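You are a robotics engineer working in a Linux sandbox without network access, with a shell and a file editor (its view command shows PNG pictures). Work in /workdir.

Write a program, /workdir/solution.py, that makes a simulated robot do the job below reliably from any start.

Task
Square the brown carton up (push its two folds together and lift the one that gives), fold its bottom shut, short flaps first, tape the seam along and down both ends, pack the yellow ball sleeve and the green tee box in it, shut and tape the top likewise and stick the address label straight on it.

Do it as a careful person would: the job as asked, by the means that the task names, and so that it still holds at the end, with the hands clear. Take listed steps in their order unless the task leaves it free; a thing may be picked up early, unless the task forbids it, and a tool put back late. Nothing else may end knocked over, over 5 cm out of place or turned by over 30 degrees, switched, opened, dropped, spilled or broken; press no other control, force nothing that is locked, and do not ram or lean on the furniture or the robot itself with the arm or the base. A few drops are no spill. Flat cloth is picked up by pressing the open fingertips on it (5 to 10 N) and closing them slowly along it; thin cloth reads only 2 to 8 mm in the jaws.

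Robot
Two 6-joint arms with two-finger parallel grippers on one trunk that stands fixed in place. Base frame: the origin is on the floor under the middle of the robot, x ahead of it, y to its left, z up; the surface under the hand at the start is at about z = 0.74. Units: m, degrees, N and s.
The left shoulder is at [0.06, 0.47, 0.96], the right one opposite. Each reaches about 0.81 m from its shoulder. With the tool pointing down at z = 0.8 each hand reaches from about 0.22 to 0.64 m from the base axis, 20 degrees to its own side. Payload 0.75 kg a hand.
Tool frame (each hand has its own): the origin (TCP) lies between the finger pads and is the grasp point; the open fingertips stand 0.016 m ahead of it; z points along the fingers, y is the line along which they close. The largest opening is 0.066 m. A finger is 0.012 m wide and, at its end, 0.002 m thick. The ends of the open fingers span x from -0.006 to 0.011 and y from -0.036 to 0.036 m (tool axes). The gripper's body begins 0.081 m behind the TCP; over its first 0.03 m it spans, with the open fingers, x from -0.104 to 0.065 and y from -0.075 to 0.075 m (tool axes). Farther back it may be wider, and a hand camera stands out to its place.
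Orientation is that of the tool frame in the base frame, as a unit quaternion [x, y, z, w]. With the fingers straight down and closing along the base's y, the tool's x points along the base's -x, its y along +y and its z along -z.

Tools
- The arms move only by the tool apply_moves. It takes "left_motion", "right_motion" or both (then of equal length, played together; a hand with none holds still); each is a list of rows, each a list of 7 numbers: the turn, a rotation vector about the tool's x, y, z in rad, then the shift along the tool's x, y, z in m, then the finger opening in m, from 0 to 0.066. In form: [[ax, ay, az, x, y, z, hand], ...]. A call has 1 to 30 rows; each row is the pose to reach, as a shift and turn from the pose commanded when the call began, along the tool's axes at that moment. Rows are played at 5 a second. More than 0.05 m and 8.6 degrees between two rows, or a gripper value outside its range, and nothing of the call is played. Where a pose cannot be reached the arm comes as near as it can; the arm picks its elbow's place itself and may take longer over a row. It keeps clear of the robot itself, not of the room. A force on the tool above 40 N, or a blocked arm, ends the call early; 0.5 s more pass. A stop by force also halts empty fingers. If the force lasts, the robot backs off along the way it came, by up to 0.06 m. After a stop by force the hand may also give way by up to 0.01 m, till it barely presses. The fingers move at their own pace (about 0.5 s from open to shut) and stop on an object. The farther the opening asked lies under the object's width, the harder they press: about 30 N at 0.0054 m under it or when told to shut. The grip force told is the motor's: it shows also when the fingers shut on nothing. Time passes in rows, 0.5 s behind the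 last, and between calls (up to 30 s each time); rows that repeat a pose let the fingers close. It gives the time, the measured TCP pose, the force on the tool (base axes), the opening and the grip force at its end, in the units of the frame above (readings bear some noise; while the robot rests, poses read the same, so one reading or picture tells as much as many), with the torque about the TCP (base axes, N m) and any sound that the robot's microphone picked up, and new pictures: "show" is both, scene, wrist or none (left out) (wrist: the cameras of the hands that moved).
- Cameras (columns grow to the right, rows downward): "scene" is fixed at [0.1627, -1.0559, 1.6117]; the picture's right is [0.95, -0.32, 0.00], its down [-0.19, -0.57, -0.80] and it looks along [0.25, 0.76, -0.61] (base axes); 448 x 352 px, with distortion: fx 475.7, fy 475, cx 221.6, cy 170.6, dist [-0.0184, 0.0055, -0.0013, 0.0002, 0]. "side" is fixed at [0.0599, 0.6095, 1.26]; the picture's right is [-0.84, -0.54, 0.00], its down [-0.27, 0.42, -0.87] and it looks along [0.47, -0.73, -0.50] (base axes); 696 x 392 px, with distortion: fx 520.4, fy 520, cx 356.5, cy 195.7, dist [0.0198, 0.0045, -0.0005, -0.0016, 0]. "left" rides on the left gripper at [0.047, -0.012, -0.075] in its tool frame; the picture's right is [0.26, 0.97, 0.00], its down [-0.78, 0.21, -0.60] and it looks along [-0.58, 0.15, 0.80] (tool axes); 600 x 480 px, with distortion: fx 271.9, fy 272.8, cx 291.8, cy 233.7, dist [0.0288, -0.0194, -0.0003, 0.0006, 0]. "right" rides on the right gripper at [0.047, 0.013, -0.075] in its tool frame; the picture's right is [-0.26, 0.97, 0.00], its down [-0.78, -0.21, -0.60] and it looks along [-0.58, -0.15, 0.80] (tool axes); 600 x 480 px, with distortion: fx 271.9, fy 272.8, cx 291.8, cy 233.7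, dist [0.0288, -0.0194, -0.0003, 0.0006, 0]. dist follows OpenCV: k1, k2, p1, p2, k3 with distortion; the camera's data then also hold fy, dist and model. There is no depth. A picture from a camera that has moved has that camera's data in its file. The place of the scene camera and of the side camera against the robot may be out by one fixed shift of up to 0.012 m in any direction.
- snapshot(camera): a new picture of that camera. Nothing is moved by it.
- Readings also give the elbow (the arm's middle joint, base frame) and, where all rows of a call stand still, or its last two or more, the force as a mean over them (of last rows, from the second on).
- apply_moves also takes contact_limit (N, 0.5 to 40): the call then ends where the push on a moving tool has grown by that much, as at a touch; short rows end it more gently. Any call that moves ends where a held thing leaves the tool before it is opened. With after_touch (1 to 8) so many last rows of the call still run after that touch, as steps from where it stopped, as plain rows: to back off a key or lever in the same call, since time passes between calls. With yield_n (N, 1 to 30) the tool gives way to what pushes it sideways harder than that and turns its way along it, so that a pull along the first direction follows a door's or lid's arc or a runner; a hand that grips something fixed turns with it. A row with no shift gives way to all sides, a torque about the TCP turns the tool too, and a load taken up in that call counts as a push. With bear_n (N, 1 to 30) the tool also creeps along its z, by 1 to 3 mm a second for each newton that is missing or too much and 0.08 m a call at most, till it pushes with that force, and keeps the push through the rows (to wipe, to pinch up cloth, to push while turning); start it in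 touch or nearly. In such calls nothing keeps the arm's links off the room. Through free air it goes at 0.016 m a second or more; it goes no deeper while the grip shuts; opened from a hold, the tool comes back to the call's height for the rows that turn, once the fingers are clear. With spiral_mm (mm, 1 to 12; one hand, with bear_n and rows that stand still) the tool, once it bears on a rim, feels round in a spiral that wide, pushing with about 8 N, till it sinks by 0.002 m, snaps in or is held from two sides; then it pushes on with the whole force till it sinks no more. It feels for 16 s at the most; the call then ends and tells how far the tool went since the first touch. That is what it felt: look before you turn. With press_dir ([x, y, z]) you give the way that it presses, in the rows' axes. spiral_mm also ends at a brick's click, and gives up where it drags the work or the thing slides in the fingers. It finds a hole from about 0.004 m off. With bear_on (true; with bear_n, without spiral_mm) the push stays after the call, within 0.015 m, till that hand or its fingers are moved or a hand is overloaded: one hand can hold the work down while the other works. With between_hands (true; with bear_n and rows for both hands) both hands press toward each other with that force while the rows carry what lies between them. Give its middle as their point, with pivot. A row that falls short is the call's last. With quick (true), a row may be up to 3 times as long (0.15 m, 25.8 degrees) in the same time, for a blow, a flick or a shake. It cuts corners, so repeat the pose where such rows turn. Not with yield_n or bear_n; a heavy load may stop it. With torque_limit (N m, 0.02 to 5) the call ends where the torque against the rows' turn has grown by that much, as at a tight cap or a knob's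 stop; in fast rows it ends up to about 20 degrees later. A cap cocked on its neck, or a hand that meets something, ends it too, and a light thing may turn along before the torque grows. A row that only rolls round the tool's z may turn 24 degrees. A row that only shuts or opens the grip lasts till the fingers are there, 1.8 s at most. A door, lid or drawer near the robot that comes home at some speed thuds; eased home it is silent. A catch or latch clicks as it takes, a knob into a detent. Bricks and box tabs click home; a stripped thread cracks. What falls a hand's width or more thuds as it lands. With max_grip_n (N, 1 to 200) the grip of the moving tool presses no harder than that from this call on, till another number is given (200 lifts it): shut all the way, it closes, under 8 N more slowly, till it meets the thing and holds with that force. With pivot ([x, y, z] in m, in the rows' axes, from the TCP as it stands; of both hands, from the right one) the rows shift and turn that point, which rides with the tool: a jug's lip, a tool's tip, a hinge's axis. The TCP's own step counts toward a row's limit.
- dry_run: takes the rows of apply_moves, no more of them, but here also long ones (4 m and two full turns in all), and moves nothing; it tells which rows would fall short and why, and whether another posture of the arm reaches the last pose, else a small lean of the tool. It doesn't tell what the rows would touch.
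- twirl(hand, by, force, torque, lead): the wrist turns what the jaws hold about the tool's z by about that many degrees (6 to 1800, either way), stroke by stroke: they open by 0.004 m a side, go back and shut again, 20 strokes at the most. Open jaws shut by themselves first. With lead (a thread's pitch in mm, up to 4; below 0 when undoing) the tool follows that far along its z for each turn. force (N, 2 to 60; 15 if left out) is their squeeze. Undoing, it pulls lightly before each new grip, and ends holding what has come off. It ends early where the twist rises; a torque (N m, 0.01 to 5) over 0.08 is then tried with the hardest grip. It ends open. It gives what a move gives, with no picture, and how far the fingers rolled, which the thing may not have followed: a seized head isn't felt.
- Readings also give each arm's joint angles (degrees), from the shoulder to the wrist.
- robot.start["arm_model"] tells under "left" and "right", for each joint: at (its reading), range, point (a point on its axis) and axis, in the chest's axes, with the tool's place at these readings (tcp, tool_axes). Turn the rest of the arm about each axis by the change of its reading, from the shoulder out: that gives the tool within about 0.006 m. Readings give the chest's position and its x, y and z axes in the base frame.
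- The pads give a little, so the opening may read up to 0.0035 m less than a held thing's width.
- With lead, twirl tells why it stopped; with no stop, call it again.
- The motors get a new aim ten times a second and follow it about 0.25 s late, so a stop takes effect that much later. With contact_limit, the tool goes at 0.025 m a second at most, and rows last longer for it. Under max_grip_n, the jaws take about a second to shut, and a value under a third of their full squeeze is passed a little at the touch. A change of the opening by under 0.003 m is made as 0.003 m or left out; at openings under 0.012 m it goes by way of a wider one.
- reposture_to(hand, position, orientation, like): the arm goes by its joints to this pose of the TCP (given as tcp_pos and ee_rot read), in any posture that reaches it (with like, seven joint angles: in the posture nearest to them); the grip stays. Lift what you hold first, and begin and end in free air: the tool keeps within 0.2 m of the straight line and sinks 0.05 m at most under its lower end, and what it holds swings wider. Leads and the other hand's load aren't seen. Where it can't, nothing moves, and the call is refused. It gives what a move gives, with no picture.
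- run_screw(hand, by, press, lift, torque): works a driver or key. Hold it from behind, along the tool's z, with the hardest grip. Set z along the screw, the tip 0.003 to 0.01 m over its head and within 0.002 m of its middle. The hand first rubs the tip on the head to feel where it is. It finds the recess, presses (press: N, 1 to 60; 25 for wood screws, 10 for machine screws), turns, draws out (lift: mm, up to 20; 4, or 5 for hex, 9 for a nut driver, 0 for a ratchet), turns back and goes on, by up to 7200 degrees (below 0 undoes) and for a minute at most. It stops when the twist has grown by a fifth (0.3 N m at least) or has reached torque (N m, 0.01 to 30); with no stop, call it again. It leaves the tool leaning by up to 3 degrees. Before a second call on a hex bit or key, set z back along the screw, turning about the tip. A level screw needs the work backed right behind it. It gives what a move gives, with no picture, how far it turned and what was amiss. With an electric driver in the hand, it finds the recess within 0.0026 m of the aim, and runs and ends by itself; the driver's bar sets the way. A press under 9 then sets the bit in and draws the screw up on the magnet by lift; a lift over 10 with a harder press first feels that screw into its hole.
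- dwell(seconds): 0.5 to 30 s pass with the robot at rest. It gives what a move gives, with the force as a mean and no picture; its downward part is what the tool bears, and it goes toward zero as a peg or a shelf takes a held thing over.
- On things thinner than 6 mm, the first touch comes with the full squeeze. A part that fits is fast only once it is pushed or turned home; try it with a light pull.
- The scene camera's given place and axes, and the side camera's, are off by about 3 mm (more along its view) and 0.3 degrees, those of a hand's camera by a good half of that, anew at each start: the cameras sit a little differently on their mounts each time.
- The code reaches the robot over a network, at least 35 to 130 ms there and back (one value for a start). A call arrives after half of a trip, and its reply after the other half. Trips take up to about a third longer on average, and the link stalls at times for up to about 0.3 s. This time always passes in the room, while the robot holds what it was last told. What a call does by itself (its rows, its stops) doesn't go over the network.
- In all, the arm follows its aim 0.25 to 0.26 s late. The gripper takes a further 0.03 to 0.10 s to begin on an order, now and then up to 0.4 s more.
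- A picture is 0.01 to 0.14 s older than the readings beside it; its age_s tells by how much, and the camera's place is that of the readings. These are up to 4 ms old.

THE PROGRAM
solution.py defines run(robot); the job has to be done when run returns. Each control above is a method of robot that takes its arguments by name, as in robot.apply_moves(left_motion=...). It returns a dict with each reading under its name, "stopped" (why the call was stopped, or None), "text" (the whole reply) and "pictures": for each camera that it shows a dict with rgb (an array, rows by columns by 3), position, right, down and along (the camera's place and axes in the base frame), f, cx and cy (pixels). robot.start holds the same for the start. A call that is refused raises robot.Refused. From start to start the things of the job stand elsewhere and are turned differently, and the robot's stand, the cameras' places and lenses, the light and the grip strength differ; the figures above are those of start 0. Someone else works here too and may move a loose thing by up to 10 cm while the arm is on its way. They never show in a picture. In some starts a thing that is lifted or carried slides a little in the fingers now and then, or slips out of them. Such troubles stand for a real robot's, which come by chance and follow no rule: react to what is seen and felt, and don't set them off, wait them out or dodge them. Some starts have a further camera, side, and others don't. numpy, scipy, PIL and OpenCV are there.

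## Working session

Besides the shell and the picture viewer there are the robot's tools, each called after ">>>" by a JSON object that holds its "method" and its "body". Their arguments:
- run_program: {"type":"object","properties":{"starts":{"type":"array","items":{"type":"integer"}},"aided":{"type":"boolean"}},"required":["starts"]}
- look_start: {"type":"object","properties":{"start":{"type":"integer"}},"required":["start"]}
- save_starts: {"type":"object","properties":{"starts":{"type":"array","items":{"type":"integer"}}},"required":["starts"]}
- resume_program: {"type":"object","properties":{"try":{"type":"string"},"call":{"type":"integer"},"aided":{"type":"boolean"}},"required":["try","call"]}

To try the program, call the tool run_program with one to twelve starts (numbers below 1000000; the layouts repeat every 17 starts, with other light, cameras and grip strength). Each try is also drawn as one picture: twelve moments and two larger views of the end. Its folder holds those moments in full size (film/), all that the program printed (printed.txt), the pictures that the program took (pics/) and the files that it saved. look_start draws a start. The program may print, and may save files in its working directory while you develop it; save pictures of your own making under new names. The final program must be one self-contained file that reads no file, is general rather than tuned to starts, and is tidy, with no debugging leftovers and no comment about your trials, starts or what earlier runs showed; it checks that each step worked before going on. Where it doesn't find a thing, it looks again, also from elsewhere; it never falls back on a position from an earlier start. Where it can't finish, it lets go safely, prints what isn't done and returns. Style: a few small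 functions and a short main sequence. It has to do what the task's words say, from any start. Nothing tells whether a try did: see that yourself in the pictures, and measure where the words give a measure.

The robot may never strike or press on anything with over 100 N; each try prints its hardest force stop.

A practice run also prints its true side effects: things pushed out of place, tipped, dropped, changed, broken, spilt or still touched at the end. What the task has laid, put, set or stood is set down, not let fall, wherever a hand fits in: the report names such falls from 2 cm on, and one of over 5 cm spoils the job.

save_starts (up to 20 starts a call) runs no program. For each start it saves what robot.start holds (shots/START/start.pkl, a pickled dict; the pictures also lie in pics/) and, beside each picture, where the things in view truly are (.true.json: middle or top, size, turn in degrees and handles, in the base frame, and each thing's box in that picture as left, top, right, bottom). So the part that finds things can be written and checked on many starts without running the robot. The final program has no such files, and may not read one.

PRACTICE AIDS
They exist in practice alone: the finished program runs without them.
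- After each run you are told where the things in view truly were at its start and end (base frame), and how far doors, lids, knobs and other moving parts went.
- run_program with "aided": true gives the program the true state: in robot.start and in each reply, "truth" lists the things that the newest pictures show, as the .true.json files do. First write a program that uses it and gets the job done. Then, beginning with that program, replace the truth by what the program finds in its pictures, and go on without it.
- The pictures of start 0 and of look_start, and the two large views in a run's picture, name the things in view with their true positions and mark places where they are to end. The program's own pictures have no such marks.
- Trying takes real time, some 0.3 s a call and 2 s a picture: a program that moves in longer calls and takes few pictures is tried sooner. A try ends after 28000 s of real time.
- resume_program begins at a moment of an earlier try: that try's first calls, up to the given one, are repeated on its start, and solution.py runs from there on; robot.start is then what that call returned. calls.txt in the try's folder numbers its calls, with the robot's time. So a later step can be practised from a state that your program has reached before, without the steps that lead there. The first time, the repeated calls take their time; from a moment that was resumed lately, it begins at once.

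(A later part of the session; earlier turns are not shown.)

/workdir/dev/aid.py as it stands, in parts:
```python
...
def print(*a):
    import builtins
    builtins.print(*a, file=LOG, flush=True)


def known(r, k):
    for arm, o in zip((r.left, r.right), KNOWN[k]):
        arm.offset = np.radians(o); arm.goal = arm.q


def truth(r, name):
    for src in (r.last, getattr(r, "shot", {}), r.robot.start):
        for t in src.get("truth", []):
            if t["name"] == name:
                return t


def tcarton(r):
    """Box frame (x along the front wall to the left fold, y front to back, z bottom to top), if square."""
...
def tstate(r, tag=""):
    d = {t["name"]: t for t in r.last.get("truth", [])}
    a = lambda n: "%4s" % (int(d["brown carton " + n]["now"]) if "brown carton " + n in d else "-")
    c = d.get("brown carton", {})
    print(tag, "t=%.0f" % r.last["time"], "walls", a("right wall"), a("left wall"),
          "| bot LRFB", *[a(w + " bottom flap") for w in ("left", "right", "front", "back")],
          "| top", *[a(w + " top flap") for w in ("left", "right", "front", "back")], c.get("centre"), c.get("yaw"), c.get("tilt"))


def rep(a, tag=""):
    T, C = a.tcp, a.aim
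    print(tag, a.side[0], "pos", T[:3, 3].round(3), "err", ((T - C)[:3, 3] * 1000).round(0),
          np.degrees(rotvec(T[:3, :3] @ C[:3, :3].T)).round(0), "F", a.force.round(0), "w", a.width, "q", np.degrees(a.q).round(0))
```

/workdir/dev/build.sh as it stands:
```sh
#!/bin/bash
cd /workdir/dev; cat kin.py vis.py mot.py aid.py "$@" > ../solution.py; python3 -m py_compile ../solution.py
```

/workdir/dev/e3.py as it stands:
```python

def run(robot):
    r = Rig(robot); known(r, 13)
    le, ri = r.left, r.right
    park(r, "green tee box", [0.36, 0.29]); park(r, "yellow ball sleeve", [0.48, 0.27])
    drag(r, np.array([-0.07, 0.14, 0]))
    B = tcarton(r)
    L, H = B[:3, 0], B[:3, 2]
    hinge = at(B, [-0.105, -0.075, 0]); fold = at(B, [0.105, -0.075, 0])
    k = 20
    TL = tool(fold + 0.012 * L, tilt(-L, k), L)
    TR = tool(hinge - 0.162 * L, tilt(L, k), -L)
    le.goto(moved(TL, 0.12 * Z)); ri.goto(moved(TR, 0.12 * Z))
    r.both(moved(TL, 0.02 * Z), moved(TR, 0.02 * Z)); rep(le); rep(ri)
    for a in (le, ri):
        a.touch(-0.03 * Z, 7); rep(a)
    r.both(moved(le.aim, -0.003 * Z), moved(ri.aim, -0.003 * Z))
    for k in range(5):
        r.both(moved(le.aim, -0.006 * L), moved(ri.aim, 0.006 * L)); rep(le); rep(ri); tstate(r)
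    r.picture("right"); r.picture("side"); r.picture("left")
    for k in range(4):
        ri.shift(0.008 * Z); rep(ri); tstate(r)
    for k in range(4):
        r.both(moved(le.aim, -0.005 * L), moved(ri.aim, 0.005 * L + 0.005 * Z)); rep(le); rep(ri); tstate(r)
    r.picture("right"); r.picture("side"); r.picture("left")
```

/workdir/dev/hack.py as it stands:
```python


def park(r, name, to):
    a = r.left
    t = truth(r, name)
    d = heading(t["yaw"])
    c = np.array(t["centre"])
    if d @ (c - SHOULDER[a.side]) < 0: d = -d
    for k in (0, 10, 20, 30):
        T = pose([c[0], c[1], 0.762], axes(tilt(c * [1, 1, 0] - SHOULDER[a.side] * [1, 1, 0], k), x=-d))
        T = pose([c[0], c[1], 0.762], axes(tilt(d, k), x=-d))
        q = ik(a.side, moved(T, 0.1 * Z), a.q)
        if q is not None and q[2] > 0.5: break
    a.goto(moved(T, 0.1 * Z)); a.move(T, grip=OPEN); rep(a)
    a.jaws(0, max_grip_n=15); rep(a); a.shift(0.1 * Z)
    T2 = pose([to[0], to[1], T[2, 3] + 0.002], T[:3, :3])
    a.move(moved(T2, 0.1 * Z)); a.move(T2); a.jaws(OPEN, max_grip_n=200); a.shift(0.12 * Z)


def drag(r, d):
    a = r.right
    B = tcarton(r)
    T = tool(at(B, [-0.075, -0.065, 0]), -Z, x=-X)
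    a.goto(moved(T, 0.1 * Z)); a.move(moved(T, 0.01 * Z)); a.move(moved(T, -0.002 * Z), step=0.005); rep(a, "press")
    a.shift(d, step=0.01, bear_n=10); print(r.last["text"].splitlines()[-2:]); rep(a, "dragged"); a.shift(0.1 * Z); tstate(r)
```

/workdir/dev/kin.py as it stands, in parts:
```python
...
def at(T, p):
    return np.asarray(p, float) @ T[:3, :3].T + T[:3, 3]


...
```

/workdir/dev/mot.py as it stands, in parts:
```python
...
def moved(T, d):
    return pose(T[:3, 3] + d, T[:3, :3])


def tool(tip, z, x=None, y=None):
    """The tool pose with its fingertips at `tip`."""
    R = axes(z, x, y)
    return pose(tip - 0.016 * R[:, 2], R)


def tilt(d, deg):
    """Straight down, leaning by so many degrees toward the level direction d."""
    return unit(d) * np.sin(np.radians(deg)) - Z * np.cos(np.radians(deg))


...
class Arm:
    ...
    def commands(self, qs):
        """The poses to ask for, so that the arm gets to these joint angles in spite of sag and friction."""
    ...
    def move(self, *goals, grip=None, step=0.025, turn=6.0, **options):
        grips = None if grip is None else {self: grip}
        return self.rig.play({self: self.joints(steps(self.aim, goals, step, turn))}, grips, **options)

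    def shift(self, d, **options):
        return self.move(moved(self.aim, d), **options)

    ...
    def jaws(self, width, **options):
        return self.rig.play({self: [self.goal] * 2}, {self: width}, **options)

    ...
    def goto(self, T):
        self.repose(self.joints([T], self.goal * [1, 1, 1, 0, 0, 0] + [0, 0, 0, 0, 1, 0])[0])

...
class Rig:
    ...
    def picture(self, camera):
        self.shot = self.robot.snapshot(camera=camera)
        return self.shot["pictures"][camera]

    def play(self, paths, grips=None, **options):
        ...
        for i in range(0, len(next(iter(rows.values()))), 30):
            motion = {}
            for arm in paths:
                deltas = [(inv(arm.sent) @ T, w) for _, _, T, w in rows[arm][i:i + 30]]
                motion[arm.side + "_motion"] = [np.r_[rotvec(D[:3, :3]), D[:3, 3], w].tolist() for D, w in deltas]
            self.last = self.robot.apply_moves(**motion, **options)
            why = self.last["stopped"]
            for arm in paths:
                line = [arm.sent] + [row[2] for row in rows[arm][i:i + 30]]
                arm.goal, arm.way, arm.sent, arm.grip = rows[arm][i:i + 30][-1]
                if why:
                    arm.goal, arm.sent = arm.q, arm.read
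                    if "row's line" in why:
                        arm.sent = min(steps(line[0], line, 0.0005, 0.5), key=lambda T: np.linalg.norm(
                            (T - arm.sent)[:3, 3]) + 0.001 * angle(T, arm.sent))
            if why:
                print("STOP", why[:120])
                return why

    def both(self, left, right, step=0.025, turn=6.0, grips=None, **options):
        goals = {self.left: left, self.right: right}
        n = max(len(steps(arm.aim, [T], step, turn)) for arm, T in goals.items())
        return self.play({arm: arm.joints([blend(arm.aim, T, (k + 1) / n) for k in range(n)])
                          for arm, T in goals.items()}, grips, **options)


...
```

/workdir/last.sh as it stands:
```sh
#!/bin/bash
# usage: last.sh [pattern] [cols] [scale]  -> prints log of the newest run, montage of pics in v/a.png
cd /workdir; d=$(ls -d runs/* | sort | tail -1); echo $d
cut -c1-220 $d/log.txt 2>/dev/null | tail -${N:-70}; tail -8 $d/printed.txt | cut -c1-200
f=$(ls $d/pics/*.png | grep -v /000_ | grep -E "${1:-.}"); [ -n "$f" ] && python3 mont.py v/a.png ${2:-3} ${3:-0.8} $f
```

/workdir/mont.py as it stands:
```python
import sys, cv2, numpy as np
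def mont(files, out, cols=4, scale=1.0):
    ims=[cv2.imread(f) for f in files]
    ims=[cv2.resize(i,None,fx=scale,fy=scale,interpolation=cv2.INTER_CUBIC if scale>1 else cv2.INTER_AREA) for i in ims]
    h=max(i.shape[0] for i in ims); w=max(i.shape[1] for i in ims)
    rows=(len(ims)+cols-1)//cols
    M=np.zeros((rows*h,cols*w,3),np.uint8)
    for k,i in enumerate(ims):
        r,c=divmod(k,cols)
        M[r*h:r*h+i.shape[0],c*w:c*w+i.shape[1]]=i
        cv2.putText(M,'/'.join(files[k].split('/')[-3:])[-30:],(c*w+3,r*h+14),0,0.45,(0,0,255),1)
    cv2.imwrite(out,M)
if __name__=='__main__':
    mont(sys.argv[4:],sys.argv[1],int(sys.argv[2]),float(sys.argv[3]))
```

```bash
cd /workdir; N=44 ./last.sh . 3 0.8
```

```text
runs/014_start13
['chest axes: [[1.0, 0.0, 0.0001], [0.0, 1.0, 0.0], [-0.0001, 0.0, 1.0]]', 'stops so far: 1, the hardest at 40 N']
dragged r pos [ 0.424 -0.169  0.769] err [14. -9.  2.] [-0. -1. -0.] F [-3. -6. 10.] w 0.0661 q [40. 39. 90. -1. 51. 41.]
 t=36 walls    2    2 | bot LRFB    0    0    0    0 | top    0    0    0    0 [0.433, -0.099, 0.742] -94.0 0
 l pos [0.439 0.022 0.779] err [-1. -1.  1.] [-0.  0. -0.] F [ 0. -1.  2.] w 0.0661 q [ 45.  51.  65.  20.  52. -60.]
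 r pos [ 0.414 -0.372  0.779] err [ 0. -1.  1.] [ 0. -0. -0.] F [1. 0. 1.] w 0.0661 q [   5.   24.  121.   34.   37. -108.]
STOP stopped in row 7 (left hand): the force on the tool changed by as much as was asked; the commanded pose now lies on the 
 l pos [0.439 0.023 0.755] err [ 0.  0. -0.] [0. 0. 0.] F [ 4. -4.  4.] w 0.0661 q [ 45.  54.  65.  20.  50. -61.]
STOP stopped in row 7 (right hand): the force on the tool changed by as much as was asked; the commanded pose now lies on the
 r pos [ 0.414 -0.372  0.759] err [0. 0. 0.] [ 0. -0. -0.] F [ 0. -1.  5.] w 0.0661 q [   5.   27.  121.   37.   34. -111.]
 l pos [0.437 0.018 0.761] err [-1.  1.  8.] [ 0.  0. -0.] F [-5.  5.  1.] w 0.0661 q [ 45.  54.  64.  20.  51. -61.]
 r pos [ 0.415 -0.372  0.759] err [ 0. -6.  3.] [-0.  0. -1.] F [-8. -5. 10.] w 0.0661 q [   5.   27.  121.   37.   34. -111.]
 t=47 walls    2    2 | bot LRFB    0    0    0    0 | top    0    0    0    0 [0.433, -0.099, 0.742] -94.0 0
 l pos [0.438 0.012 0.763] err [-0.  1. 11.] [-0.  0. -0.] F [-5.  5.  2.] w 0.0661 q [ 45.  55.  62.  19.  52. -60.]
 r pos [ 0.417 -0.361  0.76 ] err [ 1. -1.  4.] [-0. -0. -0.] F [-3. -0.  2.] w 0.0661 q [   7.   27.  120.   37.   34. -109.]
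 t=48 walls    2    2 | bot LRFB    0    0    0    0 | top    0    0    0    0 [0.433, -0.099, 0.742] -94.0 0
 l pos [0.437 0.006 0.763] err [-1.  1. 11.] [-0.  0. -0.] F [-6.  5.  2.] w 0.0661 q [ 46.  56.  60.  19.  53. -59.]
 r pos [ 0.418 -0.355  0.76 ] err [ 2. -1.  5.] [-0. -0. -0.] F [-3. -1.  1.] w 0.0661 q [   8.   27.  120.   37.   33. -108.]
 t=48 walls    2    2 | bot LRFB    0    0    0    0 | top    0    0    0    0 [0.434, -0.093, 0.742] -95.0 0
 l pos [0.437 0.    0.763] err [-0.  1. 11.] [-0.  0. -0.] F [-6.  6.  2.] w 0.0661 q [ 46.  56.  58.  19.  53. -58.]
 r pos [ 0.418 -0.35   0.76 ] err [ 2. -1.  5.] [-0. -1. -0.] F [-3. -1.  2.] w 0.0661 q [   9.   27.  120.   37.   33. -107.]
 t=49 walls    2    2 | bot LRFB    0    0    0    0 | top    0    0    0    0 [0.434, -0.088, 0.742] -95.0 0
 l pos [ 0.438 -0.005  0.763] err [ 2.  3. 11.] [-0. -0.  0.] F [-7.  6.  2.] w 0.0661 q [ 47.  57.  56.  18.  54. -57.]
 r pos [ 0.419 -0.346  0.761] err [ 3. -3.  5.] [-0. -0. -1.] F [-4. -2.  2.] w 0.0661 q [   9.   27.  119.   37.   33. -106.]
 t=50 walls    2    2 | bot LRFB    0    0    0    0 | top    0    0    0    0 [0.436, -0.084, 0.742] -95.0 0
 r pos [ 0.419 -0.344  0.768] err [ 3. -1.  5.] [-0. -0. -0.] F [ 0. -0. -2.] w 0.0661 q [   9.   26.  119.   36.   34. -105.]
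 t=51 walls    2    2 | bot LRFB    0    0    0    0 | top    0    0    0    0 [0.436, -0.082, 0.742] -95.0 0
 r pos [ 0.419 -0.343  0.776] err [ 3. -1.  5.] [ 0. -1. -0.] F [ 1.  0. -4.] w 0.0661 q [  10.   25.  119.   35.   35. -104.]
 t=52 walls    2    2 | bot LRFB    0    0    0    0 | top    0    0    0    0 [0.436, -0.082, 0.742] -95.0 0
 r pos [ 0.418 -0.343  0.784] err [ 2. -1.  4.] [ 0. -0. -0.] F [ 1.  0. -3.] w 0.0661 q [  10.   24.  119.   34.   36. -103.]
 t=52 walls    2    2 | bot LRFB    0    0    0    0 | top    0    0    0    0 [0.436, -0.082, 0.742] -95.0 0
 r pos [ 0.42  -0.343  0.794] err [ 4. -1.  6.] [-0. -1. -0.] F [ 1.  1. -3.] w 0.0661 q [  10.   22.  119.   33.   37. -102.]
 t=53 walls    2    2 | bot LRFB    0    0    0    0 | top    0    0    0    0 [0.436, -0.082, 0.742] -95.0 0
 l pos [ 0.437 -0.01   0.763] err [ 1.  2. 11.] [-0. -0. -0.] F [-6.  6.  2.] w 0.0661 q [ 47.  58.  55.  18.  55. -57.]
 r pos [ 0.418 -0.338  0.797] err [ 2. -1.  4.] [-0. -1. -0.] F [ 0.  0. -4.] w 0.0661 q [  10.   22.  119.   32.   38. -100.]
 t=54 walls    2    2 | bot LRFB    0    0    0    0 | top    0    0    0    0 [0.436, -0.083, 0.742] -95.0 0
 l pos [ 0.437 -0.015  0.763] err [ 1.  2. 11.] [-0. -0.  0.] F [-6.  7.  2.] w 0.0661 q [ 47.  59.  53.  18.  56. -56.]
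 r pos [ 0.419 -0.333  0.803] err [ 2. -1.  5.] [-0. -1. -0.] F [ 0.  0. -4.] w 0.0661 q [ 11.  21. 119.  32.  38. -98.]
 t=55 walls    2    2 | bot LRFB    0    0    0    0 | top    0    0    0    0 [0.436, -0.085, 0.742] -95.0 0
 l pos [ 0.437 -0.02   0.763] err [ 1.  2. 11.] [-0. -0.  0.] F [-7.  7.  3.] w 0.0661 q [ 48.  60.  51.  18.  56. -55.]
 r pos [ 0.42  -0.329  0.807] err [ 2. -1.  5.] [-0. -1. -0.] F [ 1.  0. -4.] w 0.0661 q [ 12.  21. 118.  31.  39. -97.]
 t=55 walls    2    2 | bot LRFB    0    0    0    0 | top    0    0    0    0 [0.436, -0.086, 0.742] -95.0 0
 l pos [ 0.437 -0.025  0.763] err [ 2.  2. 11.] [-0. -0.  0.] F [-6.  7.  2.] w 0.0661 q [ 48.  61.  49.  17.  57. -54.]
 r pos [ 0.42  -0.323  0.812] err [ 2. -0.  5.] [-0. -1. -0.] F [-0.  1. -4.] w 0.0661 q [ 13.  20. 118.  30.  40. -95.]
 t=56 walls    2    2 | bot LRFB    0    0    0    0 | top    0    0    0    0 [0.436, -0.088, 0.742] -95.0 0
```

```bash
cd /workdir; head -9 runs/014_start13/log.txt | cut -c1-250; cut -c1-330 runs/014_start13/calls.txt | sed -n '8,34p'
```

```text
 l pos [ 0.454 -0.009  0.763] err [-1.  0.  1.] [-0. -0. -0.] F [-1.  1.  1.] w 0.0661 q [ 45.  65.  41.  19.  65. -69.]
 l pos [ 0.455 -0.009  0.761] err [-0. -0. -1.] [-0.  0.  0.] F [ 1. -3.  2.] w 0.0486 q [ 45.  65.  41.  19.  66. -69.]
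 l pos [0.5   0.108 0.798] err [ 6. -4. 36.] [-1. -2.  0.] F [-14.  11.  36.] w 0.0661 q [40. 54. 55. -0. 70. 49.]
STOP stopped in row 1 (left hand): the force on the tool passed its limit at 40 N (the readings are from after the stop); the
 l pos [0.501 0.108 0.799] err [0. 0. 1.] [-0. -0.  0.] F [ 0. -0.  2.] w 0.0635 q [40. 54. 54. -1. 70. 49.]
press r pos [ 0.48  -0.301  0.769] err [ 1. -1.  2.] [-0. -0.  0.] F [-0. -0.  8.] w 0.0661 q [22. 37. 94. -0. 49. 22.]
['chest axes: [[1.0, 0.0, 0.0001], [0.0, 1.0, 0.0], [-0.0001, 0.0, 1.0]]', 'stops so far: 1, the hardest at 40 N']
dragged r pos [ 0.424 -0.169  0.769] err [14. -9.  2.] [-0. -1. -0.] F [-3. -6. 10.] w 0.0661 q [40. 39. 90. -1. 51. 41.]
 t=36 walls    2    2 | bot LRFB    0    0    0    0 | top    0    0    0    0 [0.433, -0.099, 0.742] -94.0 0
8 13.7 s apply_moves
9 16.4 s reposture_to
10 18.0 s apply_moves
11 18.6 s apply_moves
12 20.3 s apply_moves
13 22.2 s apply_moves
14 23.8 s apply_moves
15 25.1 s apply_moves
16 26.7 s apply_moves
17 27.9 s reposture_to
18 29.3 s apply_moves
19 30.4 s apply_moves
20 34.2 s apply_moves
21 35.6 s apply_moves
22 37.5 s reposture_to
23 40.0 s reposture_to
24 41.3 s apply_moves
25 43.4 s apply_moves
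26 45.5 s apply_moves
27 46.2 s apply_moves
28 47.0 s apply_moves
29 47.7 s apply_moves
30 48.5 s apply_moves
31 49.2 s apply_moves
32 50.0 s apply_moves
33 50.0 s snapshot
34 50.1 s snapshot
```

```bash
cd /workdir/dev; python3 - <<'EOF'
s=open('mot.py').read()
old=s[s.index("                line = [arm.sent]"):s.index("            if why:\n                print")]
new='''                arm.goal, arm.way, arm.sent, arm.grip = rows[arm][i:i + 30][-1]
                if why:
                    arm.goal, arm.way = arm.q, np.zeros(6)
                    arm.sent = arm.commands([arm.q])[0][2] if "row's line" in why else arm.read
'''
s=s.replace(old,new).replace('print("STOP", why[:120])','print("STOP", why[:400])')
open('mot.py','w').write(s)
s=open('hack.py').read()
s=s.replace("    t = truth(r, name)\n","    r.picture('scene'); t = truth(r, name)\n")
open('hack.py','w').write(s)
s=open('aid.py').read()
s=s.replace('for src in (r.last, getattr(r, "shot", {}), r.robot.start):','for src in (getattr(r, "shot", {}), r.last, r.robot.start):')
open('aid.py','w').write(s)
EOF
sed -i 's/    r.both(moved(le.aim, -0.003 \* Z), moved(ri.aim, -0.003 \* Z))/    for a in (le, ri):\n        T = a.tcp; a.shift(0.02 * Z); rep(a, "up"); a.repose(a.goal); rep(a, "resync"); a.move(moved(T, -0.001 * Z)); rep(a, "down")/' e3.py; ./build.sh hack.py e3.py
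```

```text
(no output)
```

>>> {"method": "run_program", "body": {"starts": [13], "aided": true}}

```text
start 13: the program ran to its end; ended at 61 s after 53 calls; force stops 0; side effects: mail carton is still touched; mail carton right is still touched; mail carton left is still touched; picture: runs/015_start13/film.png
truly, at the start (base frame, m): brown carton middle [0.48, -0.225, 0.742], turned -90.0 degrees; yellow ball sleeve middle [0.494, 0.112, 0.763], turned -171.0 degrees; brown carton inside top [0.435, -0.225, 0.818], turned -90.0 degrees; green tee box middle [0.455, -0.009, 0.755], turned 73.0 degrees; address label middle [0.601, 0.03, 0.815], turned -90.0 degrees; brown carton back bottom flap middle [0.391, -0.375, 0.751], turned to 0.0 degrees (shut 90.0, open 0.0); brown carton front bottom flap middle [0.391, -0.225, 0.742], turned to 0.0 degrees (shut 90.0, open 0.0); brown carton left bottom flap middle [0.395, -0.195, 0.748], turned to 0.0 degrees (shut 90.0, open 0.0); brown carton right bottom flap middle [0.395, -0.405, 0.744], turned to -0.0 degrees (shut 90.0, open 0.0); brown carton back wall middle [0.48, -0.375, 0.751], turned to 178.0 degrees (shut 90.0, open 0.0); brown carton left wall middle [0.48, -0.195, 0.748], turned to 2.0 degrees (shut 90.0, open 0.0); brown carton right wall middle [0.48, -0.405, 0.744], turned to 2.0 degrees (shut 90.0, open 0.0); brown carton back top flap middle [0.569, -0.375, 0.751], turned to 0.0 degrees (shut 90.0, open 0.0); brown carton left top flap middle [0.565, -0.195, 0.748], turned to 0.0 degrees (shut 90.0, open 0.0); brown carton front top flap middle [0.569, -0.225, 0.742], turned to 0.0 degrees (shut 90.0, open 0.0); brown carton right top flap middle [0.565, -0.405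, 0.744], turned to -0.0 degrees (shut 90.0, open 0.0)
truly, at the end (base frame, m): brown carton middle [0.449, -0.104, 0.756], turned -96.0 degrees; yellow ball sleeve middle [0.479, 0.276, 0.763], turned -172.0 degrees; brown carton inside top [0.405, -0.09, 0.832], turned -96.0 degrees; green tee box middle [0.35, 0.292, 0.755], turned 73.0 degrees; address label middle [0.601, 0.03, 0.815], turned -90.0 degrees; brown carton left wall middle [0.452, -0.074, 0.759], turned to 2.0 degrees (shut 90.0, open 0.0); brown carton right wall middle [0.432, -0.282, 0.783], turned to 2.0 degrees (shut 90.0, open 0.0); brown carton left bottom flap middle [0.368, -0.066, 0.758], turned to -0.0 degrees (shut 90.0, open 0.0); brown carton back wall middle [0.435, -0.251, 0.786], turned to 178.0 degrees (shut 90.0, open 0.0); brown carton right top flap middle [0.517, -0.289, 0.784], turned to -0.0 degrees (shut 90.0, open 0.0); brown carton right bottom flap middle [0.348, -0.273, 0.782], turned to -0.0 degrees (shut 90.0, open 0.0); brown carton left top flap middle [0.537, -0.082, 0.76], turned to 0.0 degrees (shut 90.0, open 0.0); brown carton front bottom flap middle [0.361, -0.096, 0.756], turned to 0.4 degrees (shut 90.0, open 0.0); brown carton back top flap middle [0.524, -0.259, 0.787], turned to 0.0 degrees (shut 90.0, open 0.0); brown carton back bottom flap middle [0.347, -0.242, 0.785], turned to 0.0 degrees (shut 90.0, open 0.0); brown carton front top flap middle [0.538, -0.113, 0.757], turned to 0.0 degrees (shut 90.0, open 0.0)
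truly, parts that move: brown carton back bottom flap turns from 90 (shut) to 0 (open) degrees: 0 at the start, 0 to 0 on the way, 0 at the end; brown carton front bottom flap turns from 90 (shut) to 0 (open) degrees: 0 at the start, 0 to 0.4 on the way, 0.4 at the end; brown carton left bottom flap turns from 90 (shut) to 0 (open) degrees: 0 at the start, 0 to 0 on the way, -0 at the end; brown carton right bottom flap turns from 90 (shut) to 0 (open) degrees: -0 at the start, -0 to -0 on the way, -0 at the end; brown carton back wall turns from 90 (shut) to 0 (open) degrees: 178 at the start, 178 to 178 on the way, 178 at the end; brown carton left wall turns from 90 (shut) to 0 (open) degrees: 2 at the start, 2 to 2 on the way, 2 at the end; brown carton right wall turns from 90 (shut) to 0 (open) degrees: 2 at the start, 2 to 2 on the way, 2 at the end; brown carton back top flap turns from 90 (shut) to 0 (open) degrees: 0 at the start, 0 to 0 on the way, 0 at the end
```

```bash
cd /workdir; grep STOP runs/015*/log.txt | head -1; N=48 ./last.sh . 3 0.8
```

```text
STOP stopped in row 7 (left hand): the force on the tool changed by as much as was asked; the commanded pose now lies on the row's line, as far along as the tool got
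runs/015_start13
 t=37 walls    2    2 | bot LRFB    0    0    0    0 | top    0    0    0    0 [0.433, -0.098, 0.742] -95.0 0
 l pos [0.442 0.024 0.78 ] err [-0. -1.  2.] [ 0. -0. -0.] F [ 0. -1.  1.] w 0.0661 q [ 44.  52.  65.  19.  52. -61.]
 r pos [ 0.41  -0.369  0.779] err [-0.  0.  1.] [-0.  0.  0.] F [ 1. -0.  1.] w 0.0661 q [   5.   23.  121.   34.   37. -108.]
STOP stopped in row 7 (left hand): the force on the tool changed by as much as was asked; the commanded pose now lies on the row's line, as far along as the tool got
 l pos [0.441 0.023 0.755] err [ 0. -0.  1.] [-0.  0.  0.] F [ 2. -1.  4.] w 0.0661 q [ 44.  54.  65.  20.  50. -62.]
STOP stopped in row 7 (right hand): the force on the tool changed by as much as was asked; the commanded pose now lies on the row's line, as far along as the tool got
 r pos [ 0.411 -0.369  0.759] err [0. 0. 0.] [ 0. -0. -0.] F [-2. -1.  5.] w 0.0661 q [   5.   27.  121.   37.   34. -111.]
up l pos [0.44  0.026 0.769] err [-1.  2. -5.] [ 1.  0. -0.] F [ 2. -2. -3.] w 0.0661 q [ 44.  53.  65.  19.  52. -61.]
resync l pos [0.44  0.026 0.77 ] err [-2.  2. -4.] [1. 0. 0.] F [ 0. -0. -1.] w 0.0661 q [ 44.  53.  65.  19.  52. -61.]
down l pos [0.443 0.023 0.756] err [ 2. -1.  2.] [-0. -0. -0.] F [-2.  3.  1.] w 0.0661 q [ 44.  54.  64.  20.  50. -62.]
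up r pos [ 0.409 -0.369  0.777] err [-1. -0. -1.] [-0.  1.  0.] F [ 2. -1. -4.] w 0.0661 q [   5.   24.  121.   34.   37. -108.]
resync r pos [ 0.41  -0.369  0.777] err [-1.  1. -1.] [0. 0. 0.] F [ 2.  0. -1.] w 0.0661 q [   5.   24.  121.   34.   37. -108.]
down r pos [ 0.412 -0.37   0.759] err [ 1. -0.  1.] [-0. -0. -0.] F [-1. -1.  5.] w 0.0661 q [   5.   27.  121.   37.   34. -111.]
 l pos [0.442 0.018 0.755] err [1. 1. 1.] [-0. -0.  0.] F [-5.  5.  1.] w 0.0661 q [ 45.  55.  63.  20.  50. -61.]
 r pos [ 0.413 -0.37   0.759] err [ 1. -7.  1.] [-0. -0. -1.] F [-7. -6. 10.] w 0.0661 q [   5.   27.  121.   37.   34. -110.]
 t=52 walls    2    2 | bot LRFB    0    0    0    0 | top    0    0    0    0 [0.433, -0.098, 0.742] -95.0 0
 l pos [0.441 0.012 0.755] err [1. 1. 1.] [-0.  0. -0.] F [-6.  6.  1.] w 0.0661 q [ 45.  56.  61.  20.  51. -60.]
 r pos [ 0.413 -0.369  0.759] err [  1. -12.   1.] [-0. -0. -1.] F [ -8. -10.  12.] w 0.0661 q [   6.   27.  121.   37.   34. -110.]
 t=53 walls    2    2 | bot LRFB    0    0    0    0 | top    0    0    0    0 [0.433, -0.098, 0.742] -95.0 0
 l pos [0.442 0.008 0.755] err [2. 2. 1.] [-0. -0.  0.] F [-6.  7.  3.] w 0.0661 q [ 45.  57.  60.  19.  52. -59.]
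 r pos [ 0.415 -0.364  0.759] err [  3. -12.   1.] [-0. -0. -1.] F [-4. -7.  4.] w 0.0661 q [   6.   27.  121.   37.   33. -109.]
 t=54 walls    2    2 | bot LRFB    0    0    0    0 | top    0    0    0    0 [0.432, -0.102, 0.742] -94.0 0
 l pos [0.445 0.007 0.755] err [6. 8. 1.] [ 0. -0. -0.] F [-8. 13.  6.] w 0.0661 q [ 45.  58.  58.  19.  53. -59.]
 r pos [ 0.416 -0.363  0.759] err [  3. -18.   1.] [-1. -0. -1.] F [ -8. -12.  13.] w 0.0661 q [   7.   27.  120.   36.   33. -108.]
 t=54 walls    2    2 | bot LRFB    0    0    0    0 | top    0    0    0    0 [0.435, -0.102, 0.742] -95.0 0
 l pos [0.449 0.008 0.755] err [10. 14.  1.] [ 1. -0. -0.] F [-12.  19.   9.] w 0.0661 q [ 45.  58.  56.  18.  55. -59.]
 r pos [ 0.417 -0.362  0.759] err [  4. -23.   1.] [-0. -0. -1.] F [ -9. -16.  15.] w 0.0661 q [   7.   27.  120.   36.   33. -108.]
 t=55 walls    2    2 | bot LRFB    0    0    0    0 | top    0    0    0    0 [0.438, -0.102, 0.742] -95.0 0
 r pos [ 0.417 -0.362  0.762] err [  4. -23.  -4.] [-1. -0. -1.] F [ -1. -12.  -3.] w 0.0659 q [   7.   27.  120.   35.   34. -106.]
 t=56 walls    2    2 | bot LRFB    0    0    0    0 | top    0    0    0    0 [0.438, -0.102, 0.743] -95.0 0
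 r pos [ 0.418 -0.362  0.771] err [  5. -23.  -3.] [-1. -0. -1.] F [  0. -11.  -4.] w 0.0659 q [   7.   25.  120.   34.   35. -105.]
 t=57 walls    2    2 | bot LRFB    0    0    0    0 | top    0    0    0    0 [0.438, -0.102, 0.745] -95.0 2
 r pos [ 0.418 -0.362  0.779] err [  5. -22.  -3.] [-1. -0. -1.] F [ -1. -10.  -4.] w 0.0659 q [   7.   24.  120.   33.   36. -104.]
 t=57 walls    2    2 | bot LRFB    0    0    0    0 | top    0    0    0    0 [0.438, -0.102, 0.748] -95.0 3
 r pos [ 0.421 -0.361  0.789] err [  8. -22.  -1.] [-1. -1. -1.] F [  1. -11.  -3.] w 0.0659 q [   7.   22.  120.   32.   37. -103.]
 t=58 walls    2    2 | bot LRFB    0    0    0    0 | top    0    0    0    0 [0.439, -0.101, 0.751] -94.0 5
 l pos [0.452 0.007 0.755] err [13. 18.  1.] [ 1. -0. -0.] F [-13.  22.  11.] w 0.0661 q [ 45.  59.  54.  18.  56. -59.]
 r pos [ 0.42  -0.361  0.793] err [  6. -27.  -2.] [-1. -1. -1.] F [ -1. -12.  -3.] w 0.0659 q [   7.   22.  120.   31.   37. -102.]
 t=59 walls    2    2 | bot LRFB    0    0    0    0 | top    0    0    0    0 [0.441, -0.102, 0.752] -95.0 5
 l pos [0.456 0.006 0.755] err [17. 23.  1.] [ 2. -0. -0.] F [-13.  24.  12.] w 0.0661 q [ 45.  60.  53.  17.  57. -58.]
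 r pos [ 0.423 -0.361  0.797] err [  9. -32.  -3.] [-1. -1. -1.] F [ -2. -16.  -2.] w 0.0659 q [   7.   21.  119.   30.   38. -101.]
 t=60 walls    2    2 | bot LRFB    0    0    0    0 | top    0    0    0    0 [0.444, -0.103, 0.753] -95.0 6
 l pos [0.458 0.005 0.755] err [21. 27.  1.] [ 2. -0. -1.] F [-13.  28.  14.] w 0.0661 q [ 45.  61.  51.  16.  58. -58.]
 r pos [ 0.425 -0.362  0.802] err [ 10. -37.  -3.] [-1. -1. -1.] F [ -1. -18.  -2.] w 0.0659 q [   7.   21.  119.   29.   39. -100.]
 t=60 walls    2    2 | bot LRFB    0    0    0    0 | top    0    0    0    0 [0.447, -0.103, 0.755] -95.0 7
 l pos [0.462 0.004 0.755] err [24. 31.  1.] [ 2. -1. -1.] F [-15.  31.  17.] w 0.0661 q [ 45.  62.  49.  16.  59. -58.]
 r pos [ 0.426 -0.362  0.808] err [ 11. -43.  -2.] [-2. -1. -1.] F [ -2. -21.  -1.] w 0.0659 q [  7.  20. 118.  29.  39. -98.]
 t=61 walls    2    2 | bot LRFB    0    0    0    0 | top    0    0    0    0 [0.449, -0.104, 0.756] -96.0 8
```

```bash
cd /workdir/dev; sed -i 's/a = lambda n: "%4s" % (int(d\["brown carton " + n\]\["now"\])/a = lambda n: "%4s" % (round(d["brown carton " + n]["now"], 1 if "wall" in n else None)/' aid.py; cat > e3.py <<'EOF'

def run(robot):
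    r = Rig(robot); known(r, 13)
    le, ri = r.left, r.right
    park(r, "green tee box", [0.36, 0.29]); park(r, "yellow ball sleeve", [0.48, 0.27])
    drag(r, np.array([-0.07, 0.14, 0]))
    for kl, kr in ((45, 0), (30, 10), (45, 30)):
        B = tcarton(r)
        L, H = B[:3, 0], B[:3, 2]
        hinge = at(B, [-0.105, -0.075, 0]); fold = at(B, [0.105, -0.075, 0])
        TL = tool(fold + 0.008 * L - 0.002 * Z, tilt(-L, kl), H)
        TR = tool(hinge - 0.164 * L + 0.001 * Z, tilt(L, kr), -L)
        le.goto(moved(TL, 0.12 * Z)); ri.goto(moved(TR, 0.12 * Z)); le.jaws(0)
        r.both(moved(TL, 0.02 * Z), moved(TR, 0.02 * Z))
        r.both(moved(TL, -0.002 * Z), TR, step=0.005); rep(le); rep(ri)
        r.both(moved(le.aim, -0.01 * L), moved(ri.aim, 0.015 * L), step=0.005); rep(le); rep(ri); tstate(r)
        r.both(moved(le.aim, -0.015 * L), moved(ri.aim, 0.02 * L), step=0.005); rep(le); rep(ri); tstate(r)
        r.picture("right"); r.picture("side"); r.picture("left")
        for k in range(3):
            ri.shift(0.008 * Z + 0.003 * L); tstate(r)
        rep(le); rep(ri)
        wall = [t["now"] for t in r.last["truth"] if t["name"] in ("brown carton left wall", "brown carton right wall")][0]
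        if wall > 4: break
        ri.shift(-0.02 * Z); r.both(moved(le.aim, 0.03 * L), moved(ri.aim, -0.05 * L)); r.both(moved(le.aim, 0.1 * Z), moved(ri.aim, 0.1 * Z))
    r.picture("right"); r.picture("side"); r.picture("left")
EOF
./build.sh hack.py e3.py
```

```text
(no output)
```

>>> {"method": "run_program", "body": {"starts": [13], "aided": true}}

```text
start 13: the program ran to its end; ended at 86 s after 71 calls; force stops 0; side effects: mail carton is still touched; mail carton right is still touched; mail carton back is still touched; mail carton left is still touched; mail carton back top is still touched; picture: runs/016_start13/film.png
truly, at the start (base frame, m): brown carton middle [0.48, -0.225, 0.742], turned -90.0 degrees; yellow ball sleeve middle [0.494, 0.112, 0.763], turned -171.0 degrees; brown carton inside top [0.435, -0.225, 0.818], turned -90.0 degrees; green tee box middle [0.455, -0.009, 0.755], turned 73.0 degrees; address label middle [0.601, 0.03, 0.815], turned -90.0 degrees; brown carton back bottom flap middle [0.391, -0.375, 0.751], turned to 0.0 degrees (shut 90.0, open 0.0); brown carton front bottom flap middle [0.391, -0.225, 0.742], turned to 0.0 degrees (shut 90.0, open 0.0); brown carton left bottom flap middle [0.395, -0.195, 0.748], turned to 0.0 degrees (shut 90.0, open 0.0); brown carton right bottom flap middle [0.395, -0.405, 0.744], turned to -0.0 degrees (shut 90.0, open 0.0); brown carton back wall middle [0.48, -0.375, 0.751], turned to 178.0 degrees (shut 90.0, open 0.0); brown carton left wall middle [0.48, -0.195, 0.748], turned to 2.0 degrees (shut 90.0, open 0.0); brown carton right wall middle [0.48, -0.405, 0.744], turned to 2.0 degrees (shut 90.0, open 0.0); brown carton back top flap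 middle [0.569, -0.375, 0.751], turned to 0.0 degrees (shut 90.0, open 0.0); brown carton left top flap middle [0.565, -0.195, 0.748], turned to 0.0 degrees (shut 90.0, open 0.0); brown carton front top flap middle [0.569, -0.225, 0.742], turned to 0.0 degrees (shut 90.0, open 0.0); brown carton right top flap middle [0.565, -0.405, 0.744], turned to -0.0 degrees (shut 90.0, open 0.0)
truly, at the end (base frame, m): brown carton middle [0.445, -0.087, 0.742], turned -98.0 degrees; yellow ball sleeve middle [0.479, 0.276, 0.763], turned -172.0 degrees; brown carton inside top [0.401, -0.08, 0.818], turned -98.0 degrees; green tee box middle [0.351, 0.292, 0.755], turned 74.0 degrees; address label middle [0.601, 0.03, 0.815], turned -90.0 degrees; brown carton left wall middle [0.45, -0.056, 0.757], turned to 8.5 degrees (shut 90.0, open 0.0); brown carton right wall middle [0.419, -0.264, 0.753], turned to 8.5 degrees (shut 90.0, open 0.0); brown carton right top flap middle [0.503, -0.276, 0.753], turned to -0.0 degrees (shut 90.0, open 0.0); brown carton back wall middle [0.423, -0.233, 0.768], turned to 171.5 degrees (shut 90.0, open 0.0); brown carton left bottom flap middle [0.366, -0.043, 0.757], turned to 0.0 degrees (shut 90.0, open 0.0); brown carton left top flap middle [0.534, -0.068, 0.757], turned to 0.0 degrees (shut 90.0, open 0.0); brown carton back top flap middle [0.511, -0.246, 0.768], turned to 0.0 degrees (shut 90.0, open 0.0); brown carton right bottom flap middle [0.335, -0.252, 0.753], turned to -0.0 degrees (shut 90.0, open 0.0); brown carton front bottom flap middle [0.357, -0.074, 0.742], turned to 0.0 degrees (shut 90.0, open 0.0); brown carton front top flap middle [0.533, -0.099, 0.742], turned to 0.1 degrees (shut 90.0, open 0.0); brown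 carton back bottom flap middle [0.336, -0.22, 0.768], turned to 0.0 degrees (shut 90.0, open 0.0)
truly, parts that move: brown carton back bottom flap turns from 90 (shut) to 0 (open) degrees: 0 at the start, 0 to 0 on the way, 0 at the end; brown carton front bottom flap turns from 90 (shut) to 0 (open) degrees: 0 at the start, 0 to 0 on the way, 0 at the end; brown carton left bottom flap turns from 90 (shut) to 0 (open) degrees: 0 at the start, 0 to 0 on the way, 0 at the end; brown carton right bottom flap turns from 90 (shut) to 0 (open) degrees: -0 at the start, -0 to -0 on the way, -0 at the end; brown carton back wall turns from 90 (shut) to 0 (open) degrees: 178 at the start, 171.5 to 178 on the way, 171.5 at the end; brown carton left wall turns from 90 (shut) to 0 (open) degrees: 2 at the start, 2 to 8.5 on the way, 8.5 at the end; brown carton right wall turns from 90 (shut) to 0 (open) degrees: 2 at the start, 2 to 8.5 on the way, 8.5 at the end; brown carton back top flap turns from 90 (shut) to 0 (open) degrees: 0 at the start, 0 to 0 on the way, 0 at the end
```

```bash
cd /workdir; N=42 ./last.sh . 3 0.8
```

```text
runs/016_start13
['chest position: [-0.0001, -0.0, 0.96]', 'chest axes: [[1.0, 0.0, 0.0001], [0.0, 1.0, 0.0], [-0.0001, 0.0, 1.0]]']
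dragged r pos [ 0.423 -0.168  0.769] err [14. -8.  2.] [-0. -1. -0.] F [-1. -5. 10.] w 0.0661 q [40. 39. 89. -1. 51. 41.]
 t=36 walls  2.0  2.0 | bot LRFB    0    0    0    0 | top    0    0    0    0 [0.431, -0.097, 0.742] -94.0 0
 l pos [0.437 0.025 0.752] err [-1. -2.  2.] [-1. -0. -0.] F [-4.  2.  3.] w 0.0 q [  38.   52.   82. -111.  -39.  -19.]
 r pos [ 0.414 -0.366  0.76 ] err [-0. -1.  0.] [-0.  0.  0.] F [0. 1. 2.] w 0.0661 q [ 16.  27. 116.  -0.  37. -70.]
 l pos [0.439 0.019 0.751] err [1. 2. 1.] [ 0. -0.  0.] F [-4.  4.  2.] w 0.0 q [  39.   53.   80. -113.  -38.  -17.]
 r pos [ 0.416 -0.353  0.76 ] err [ 1. -3.  0.] [-0.  0. -0.] F [-4. -3.  1.] w 0.0661 q [ 18.  28. 115.  -0.  38. -68.]
 t=47 walls  2.0  2.0 | bot LRFB    0    0    0    0 | top    0    0    0    0 [0.43, -0.095, 0.742] -93.0 0
 l pos [0.453 0.018 0.751] err [17. 16.  1.] [ 0. -0.  2.] F [-7. 15.  7.] w 0.0 q [  38.   54.   77. -115.  -38.  -14.]
 r pos [ 0.42  -0.353  0.761] err [  4. -23.   1.] [-1.  1. -2.] F [ -7. -12.   8.] w 0.0659 q [ 18.  28. 113.  -1.  39. -65.]
 t=49 walls  2.0  2.0 | bot LRFB    0    0    0    0 | top    0    0    0    0 [0.441, -0.095, 0.742] -95.0 0
 t=50 walls  2.0  2.0 | bot LRFB    0    0    0    0 | top    0    0    0    0 [0.442, -0.095, 0.743] -95.0 1
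 t=50 walls  2.0  2.0 | bot LRFB    0    0    0    0 | top    0    0    0    0 [0.443, -0.095, 0.745] -95.0 2
 t=51 walls  2.0  2.0 | bot LRFB    0    0    0    0 | top    0    0    0    0 [0.444, -0.094, 0.748] -95.0 3
 l pos [0.456 0.019 0.751] err [19. 17.  1.] [ 0. -0.  2.] F [-6. 14.  7.] w 0.0 q [  38.   54.   77. -115.  -38.  -14.]
 r pos [ 0.422 -0.351  0.781] err [  5. -29.  -3.] [-1.  1. -3.] F [ -1. -13.  -4.] w 0.0661 q [ 19.  26. 112.  -1.  43. -64.]
 l pos [0.448 0.027 0.755] err [ 0. -3.  2.] [-0. -0. -0.] F [-3.  3.  2.] w 0.0 q [  41.   53.   71.   37.   43. -169.]
 r pos [ 0.416 -0.362  0.76 ] err [-1. -0.  1.] [ 0.  0. -0.] F [0. 0. 1.] w 0.0661 q [ 12.  27. 118.  18.  34. -88.]
 l pos [0.448 0.02  0.754] err [1. 0. 1.] [ 0. -0. -0.] F [-5.  6.  1.] w 0.0 q [  41.   54.   69.   35.   44. -166.]
 r pos [ 0.419 -0.349  0.76 ] err [ 1. -3.  0.] [-0. -0. -0.] F [-4. -2.  2.] w 0.0661 q [ 14.  27. 117.  17.  34. -85.]
 t=65 walls  2.0  2.0 | bot LRFB    0    0    0    0 | top    0    0    0    0 [0.438, -0.09, 0.742] -94.0 0
 l pos [0.461 0.021 0.754] err [15. 16.  1.] [ 1. -0.  1.] F [-7. 14.  5.] w 0.0 q [  41.   55.   66.   33.   45. -164.]
 r pos [ 0.424 -0.348  0.76 ] err [  4. -21.   0.] [-1.  0. -2.] F [ -8. -11.   7.] w 0.0661 q [ 14.  28. 116.  16.  35. -82.]
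 t=66 walls  2.0  2.0 | bot LRFB    0    0    0    0 | top    0    0    0    0 [0.449, -0.089, 0.742] -96.0 0
 t=67 walls  2.0  2.0 | bot LRFB    0    0    0    0 | top    0    0    0    0 [0.449, -0.089, 0.743] -96.0 1
 t=68 walls  2.4  2.4 | bot LRFB    0    0    0    0 | top    0    0    0    0 [0.449, -0.089, 0.745] -96.0 2
 t=69 walls  3.2  3.2 | bot LRFB    0    0    0    0 | top    0    0    0    0 [0.449, -0.089, 0.746] -96.0 3
 l pos [0.461 0.021 0.754] err [15. 16.  1.] [ 1. -0.  1.] F [-6. 15.  6.] w 0.0 q [  41.   55.   66.   33.   45. -164.]
 r pos [ 0.425 -0.346  0.779] err [  5. -29.  -5.] [-1.  1. -2.] F [ -2. -13.  -3.] w 0.0659 q [ 14.  25. 115.  13.  38. -80.]
 l pos [0.459 0.037 0.751] err [ 2. -0.  1.] [-0. -0.  0.] F [-4.  3.  2.] w 0.0 q [  35.   54.   77. -116.  -43.  -17.]
 r pos [ 0.416 -0.362  0.759] err [-2. -0.  1.] [0. 0. 0.] F [-7. -1. 10.] w 0.065 q [   1.   29.  121.   52.   39. -128.]
 l pos [0.459 0.027 0.751] err [2. 0. 1.] [-0. -0.  0.] F [-4.  4.  2.] w 0.0 q [  36.   55.   75. -117.  -43.  -15.]
 r pos [ 0.421 -0.36   0.759] err [  2. -13.   1.] [ 0.  0. -2.] F [-10.  -9.  14.] w 0.0644 q [   2.   29.  121.   53.   38. -126.]
 t=82 walls  2.0  2.0 | bot LRFB    0    0    0    0 | top    0    0    0    0 [0.445, -0.087, 0.742] -96.0 0
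 l pos [0.466 0.026 0.751] err [10. 13.  0.] [ 0. -0.  1.] F [-9. 14.  7.] w 0.0 q [  36.   56.   73. -119.  -43.  -13.]
 r pos [ 0.43  -0.351  0.76 ] err [  9. -24.   2.] [-1. -1. -2.] F [ -5. -13.  12.] w 0.0661 q [   3.   30.  119.   54.   36. -125.]
 t=84 walls  2.0  2.0 | bot LRFB    0    0    0    0 | top    0    0    0    0 [0.445, -0.087, 0.742] -98.0 0
 t=85 walls  2.1  2.1 | bot LRFB    0    0    0    0 | top    0    0    0    0 [0.445, -0.087, 0.742] -98.0 0
 t=86 walls  5.4  5.4 | bot LRFB    0    0    0    0 | top    0    0    0    0 [0.445, -0.087, 0.742] -98.0 0
 t=86 walls  8.2  8.2 | bot LRFB    0    0    0    0 | top    0    0    0    0 [0.445, -0.087, 0.742] -98.0 0
 l pos [0.467 0.026 0.751] err [11. 14.  0.] [ 0. -0.  1.] F [-11.  16.  10.] w 0.0 q [  36.   56.   73. -119.  -43.  -13.]
 r pos [ 0.43  -0.348  0.779] err [  8. -30.  -3.] [-1. -1. -1.] F [ -2. -15.  -2.] w 0.0661 q [   4.   27.  119.   50.   38. -120.]
```

```bash
cd /workdir/dev
cat > e3.py <<'EOF'

def run(robot):
    r = Rig(robot); known(r, 13)
    le, ri = r.left, r.right
    park(r, "green tee box", [0.36, 0.29]); park(r, "yellow ball sleeve", [0.48, 0.27])
    drag(r, np.array([-0.07, 0.14, 0]))
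    kl, kr = 45, 38
    B = tcarton(r)
    L, H = B[:3, 0], B[:3, 2]
    hinge = at(B, [-0.105, -0.075, 0]); fold = at(B, [0.105, -0.075, 0])
    TL = tool(fold + 0.008 * L - 0.002 * Z, tilt(-L, kl), H)
    def TR(th, off=0.0, rad=0.15):
        t = np.radians(th)
        return tool(hinge + rad * (-L * np.cos(t) + Z * np.sin(t)) + (off - 0.005) * L + 0.002 * Z, tilt(L, kr), -L)
    le.goto(moved(TL, 0.12 * Z)); ri.goto(moved(TR(0, -0.012), 0.12 * Z)); le.jaws(0)
    r.both(moved(TL, 0.02 * Z), moved(TR(0, -0.012), 0.02 * Z))
    r.both(moved(TL, -0.002 * Z), TR(0, -0.012), step=0.005); rep(le); rep(ri)
    r.both(moved(le.aim, -0.01 * L), TR(0, 0.003), step=0.005); rep(le); rep(ri); tstate(r)
    r.both(moved(le.aim, -0.02 * L), TR(0, 0.035), step=0.005); rep(le); rep(ri); tstate(r)
    for th in (3, 6, 10, 20):
        ri.move(TR(th, 0.035), step=0.005); tstate(r, th)
    rep(le); rep(ri); r.picture("side")
    r.both(moved(TL, -0.008 * L), TR(35, 0.01, 0.145), step=0.01); tstate(r, 35); rep(le); rep(ri)
    for top in (90, 105, 115):
        for th in range(50, top + 1, 5 if top > 90 else 10):
            ri.move(TR(th, 0.0, 0.135), step=0.01)
        tstate(r, top); rep(ri); r.picture("side")
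        ri.move(*[TR(th, -0.01, 0.135) for th in range(top, 29, -10)], step=0.01); tstate(r, "released")
        r.last = robot.dwell(seconds=10); r.picture("scene"); r.last["truth"] = r.shot["truth"]; tstate(r, "10 s")
    r.picture("side")
EOF
./build.sh hack.py e3.py
```

```text
(no output)
```

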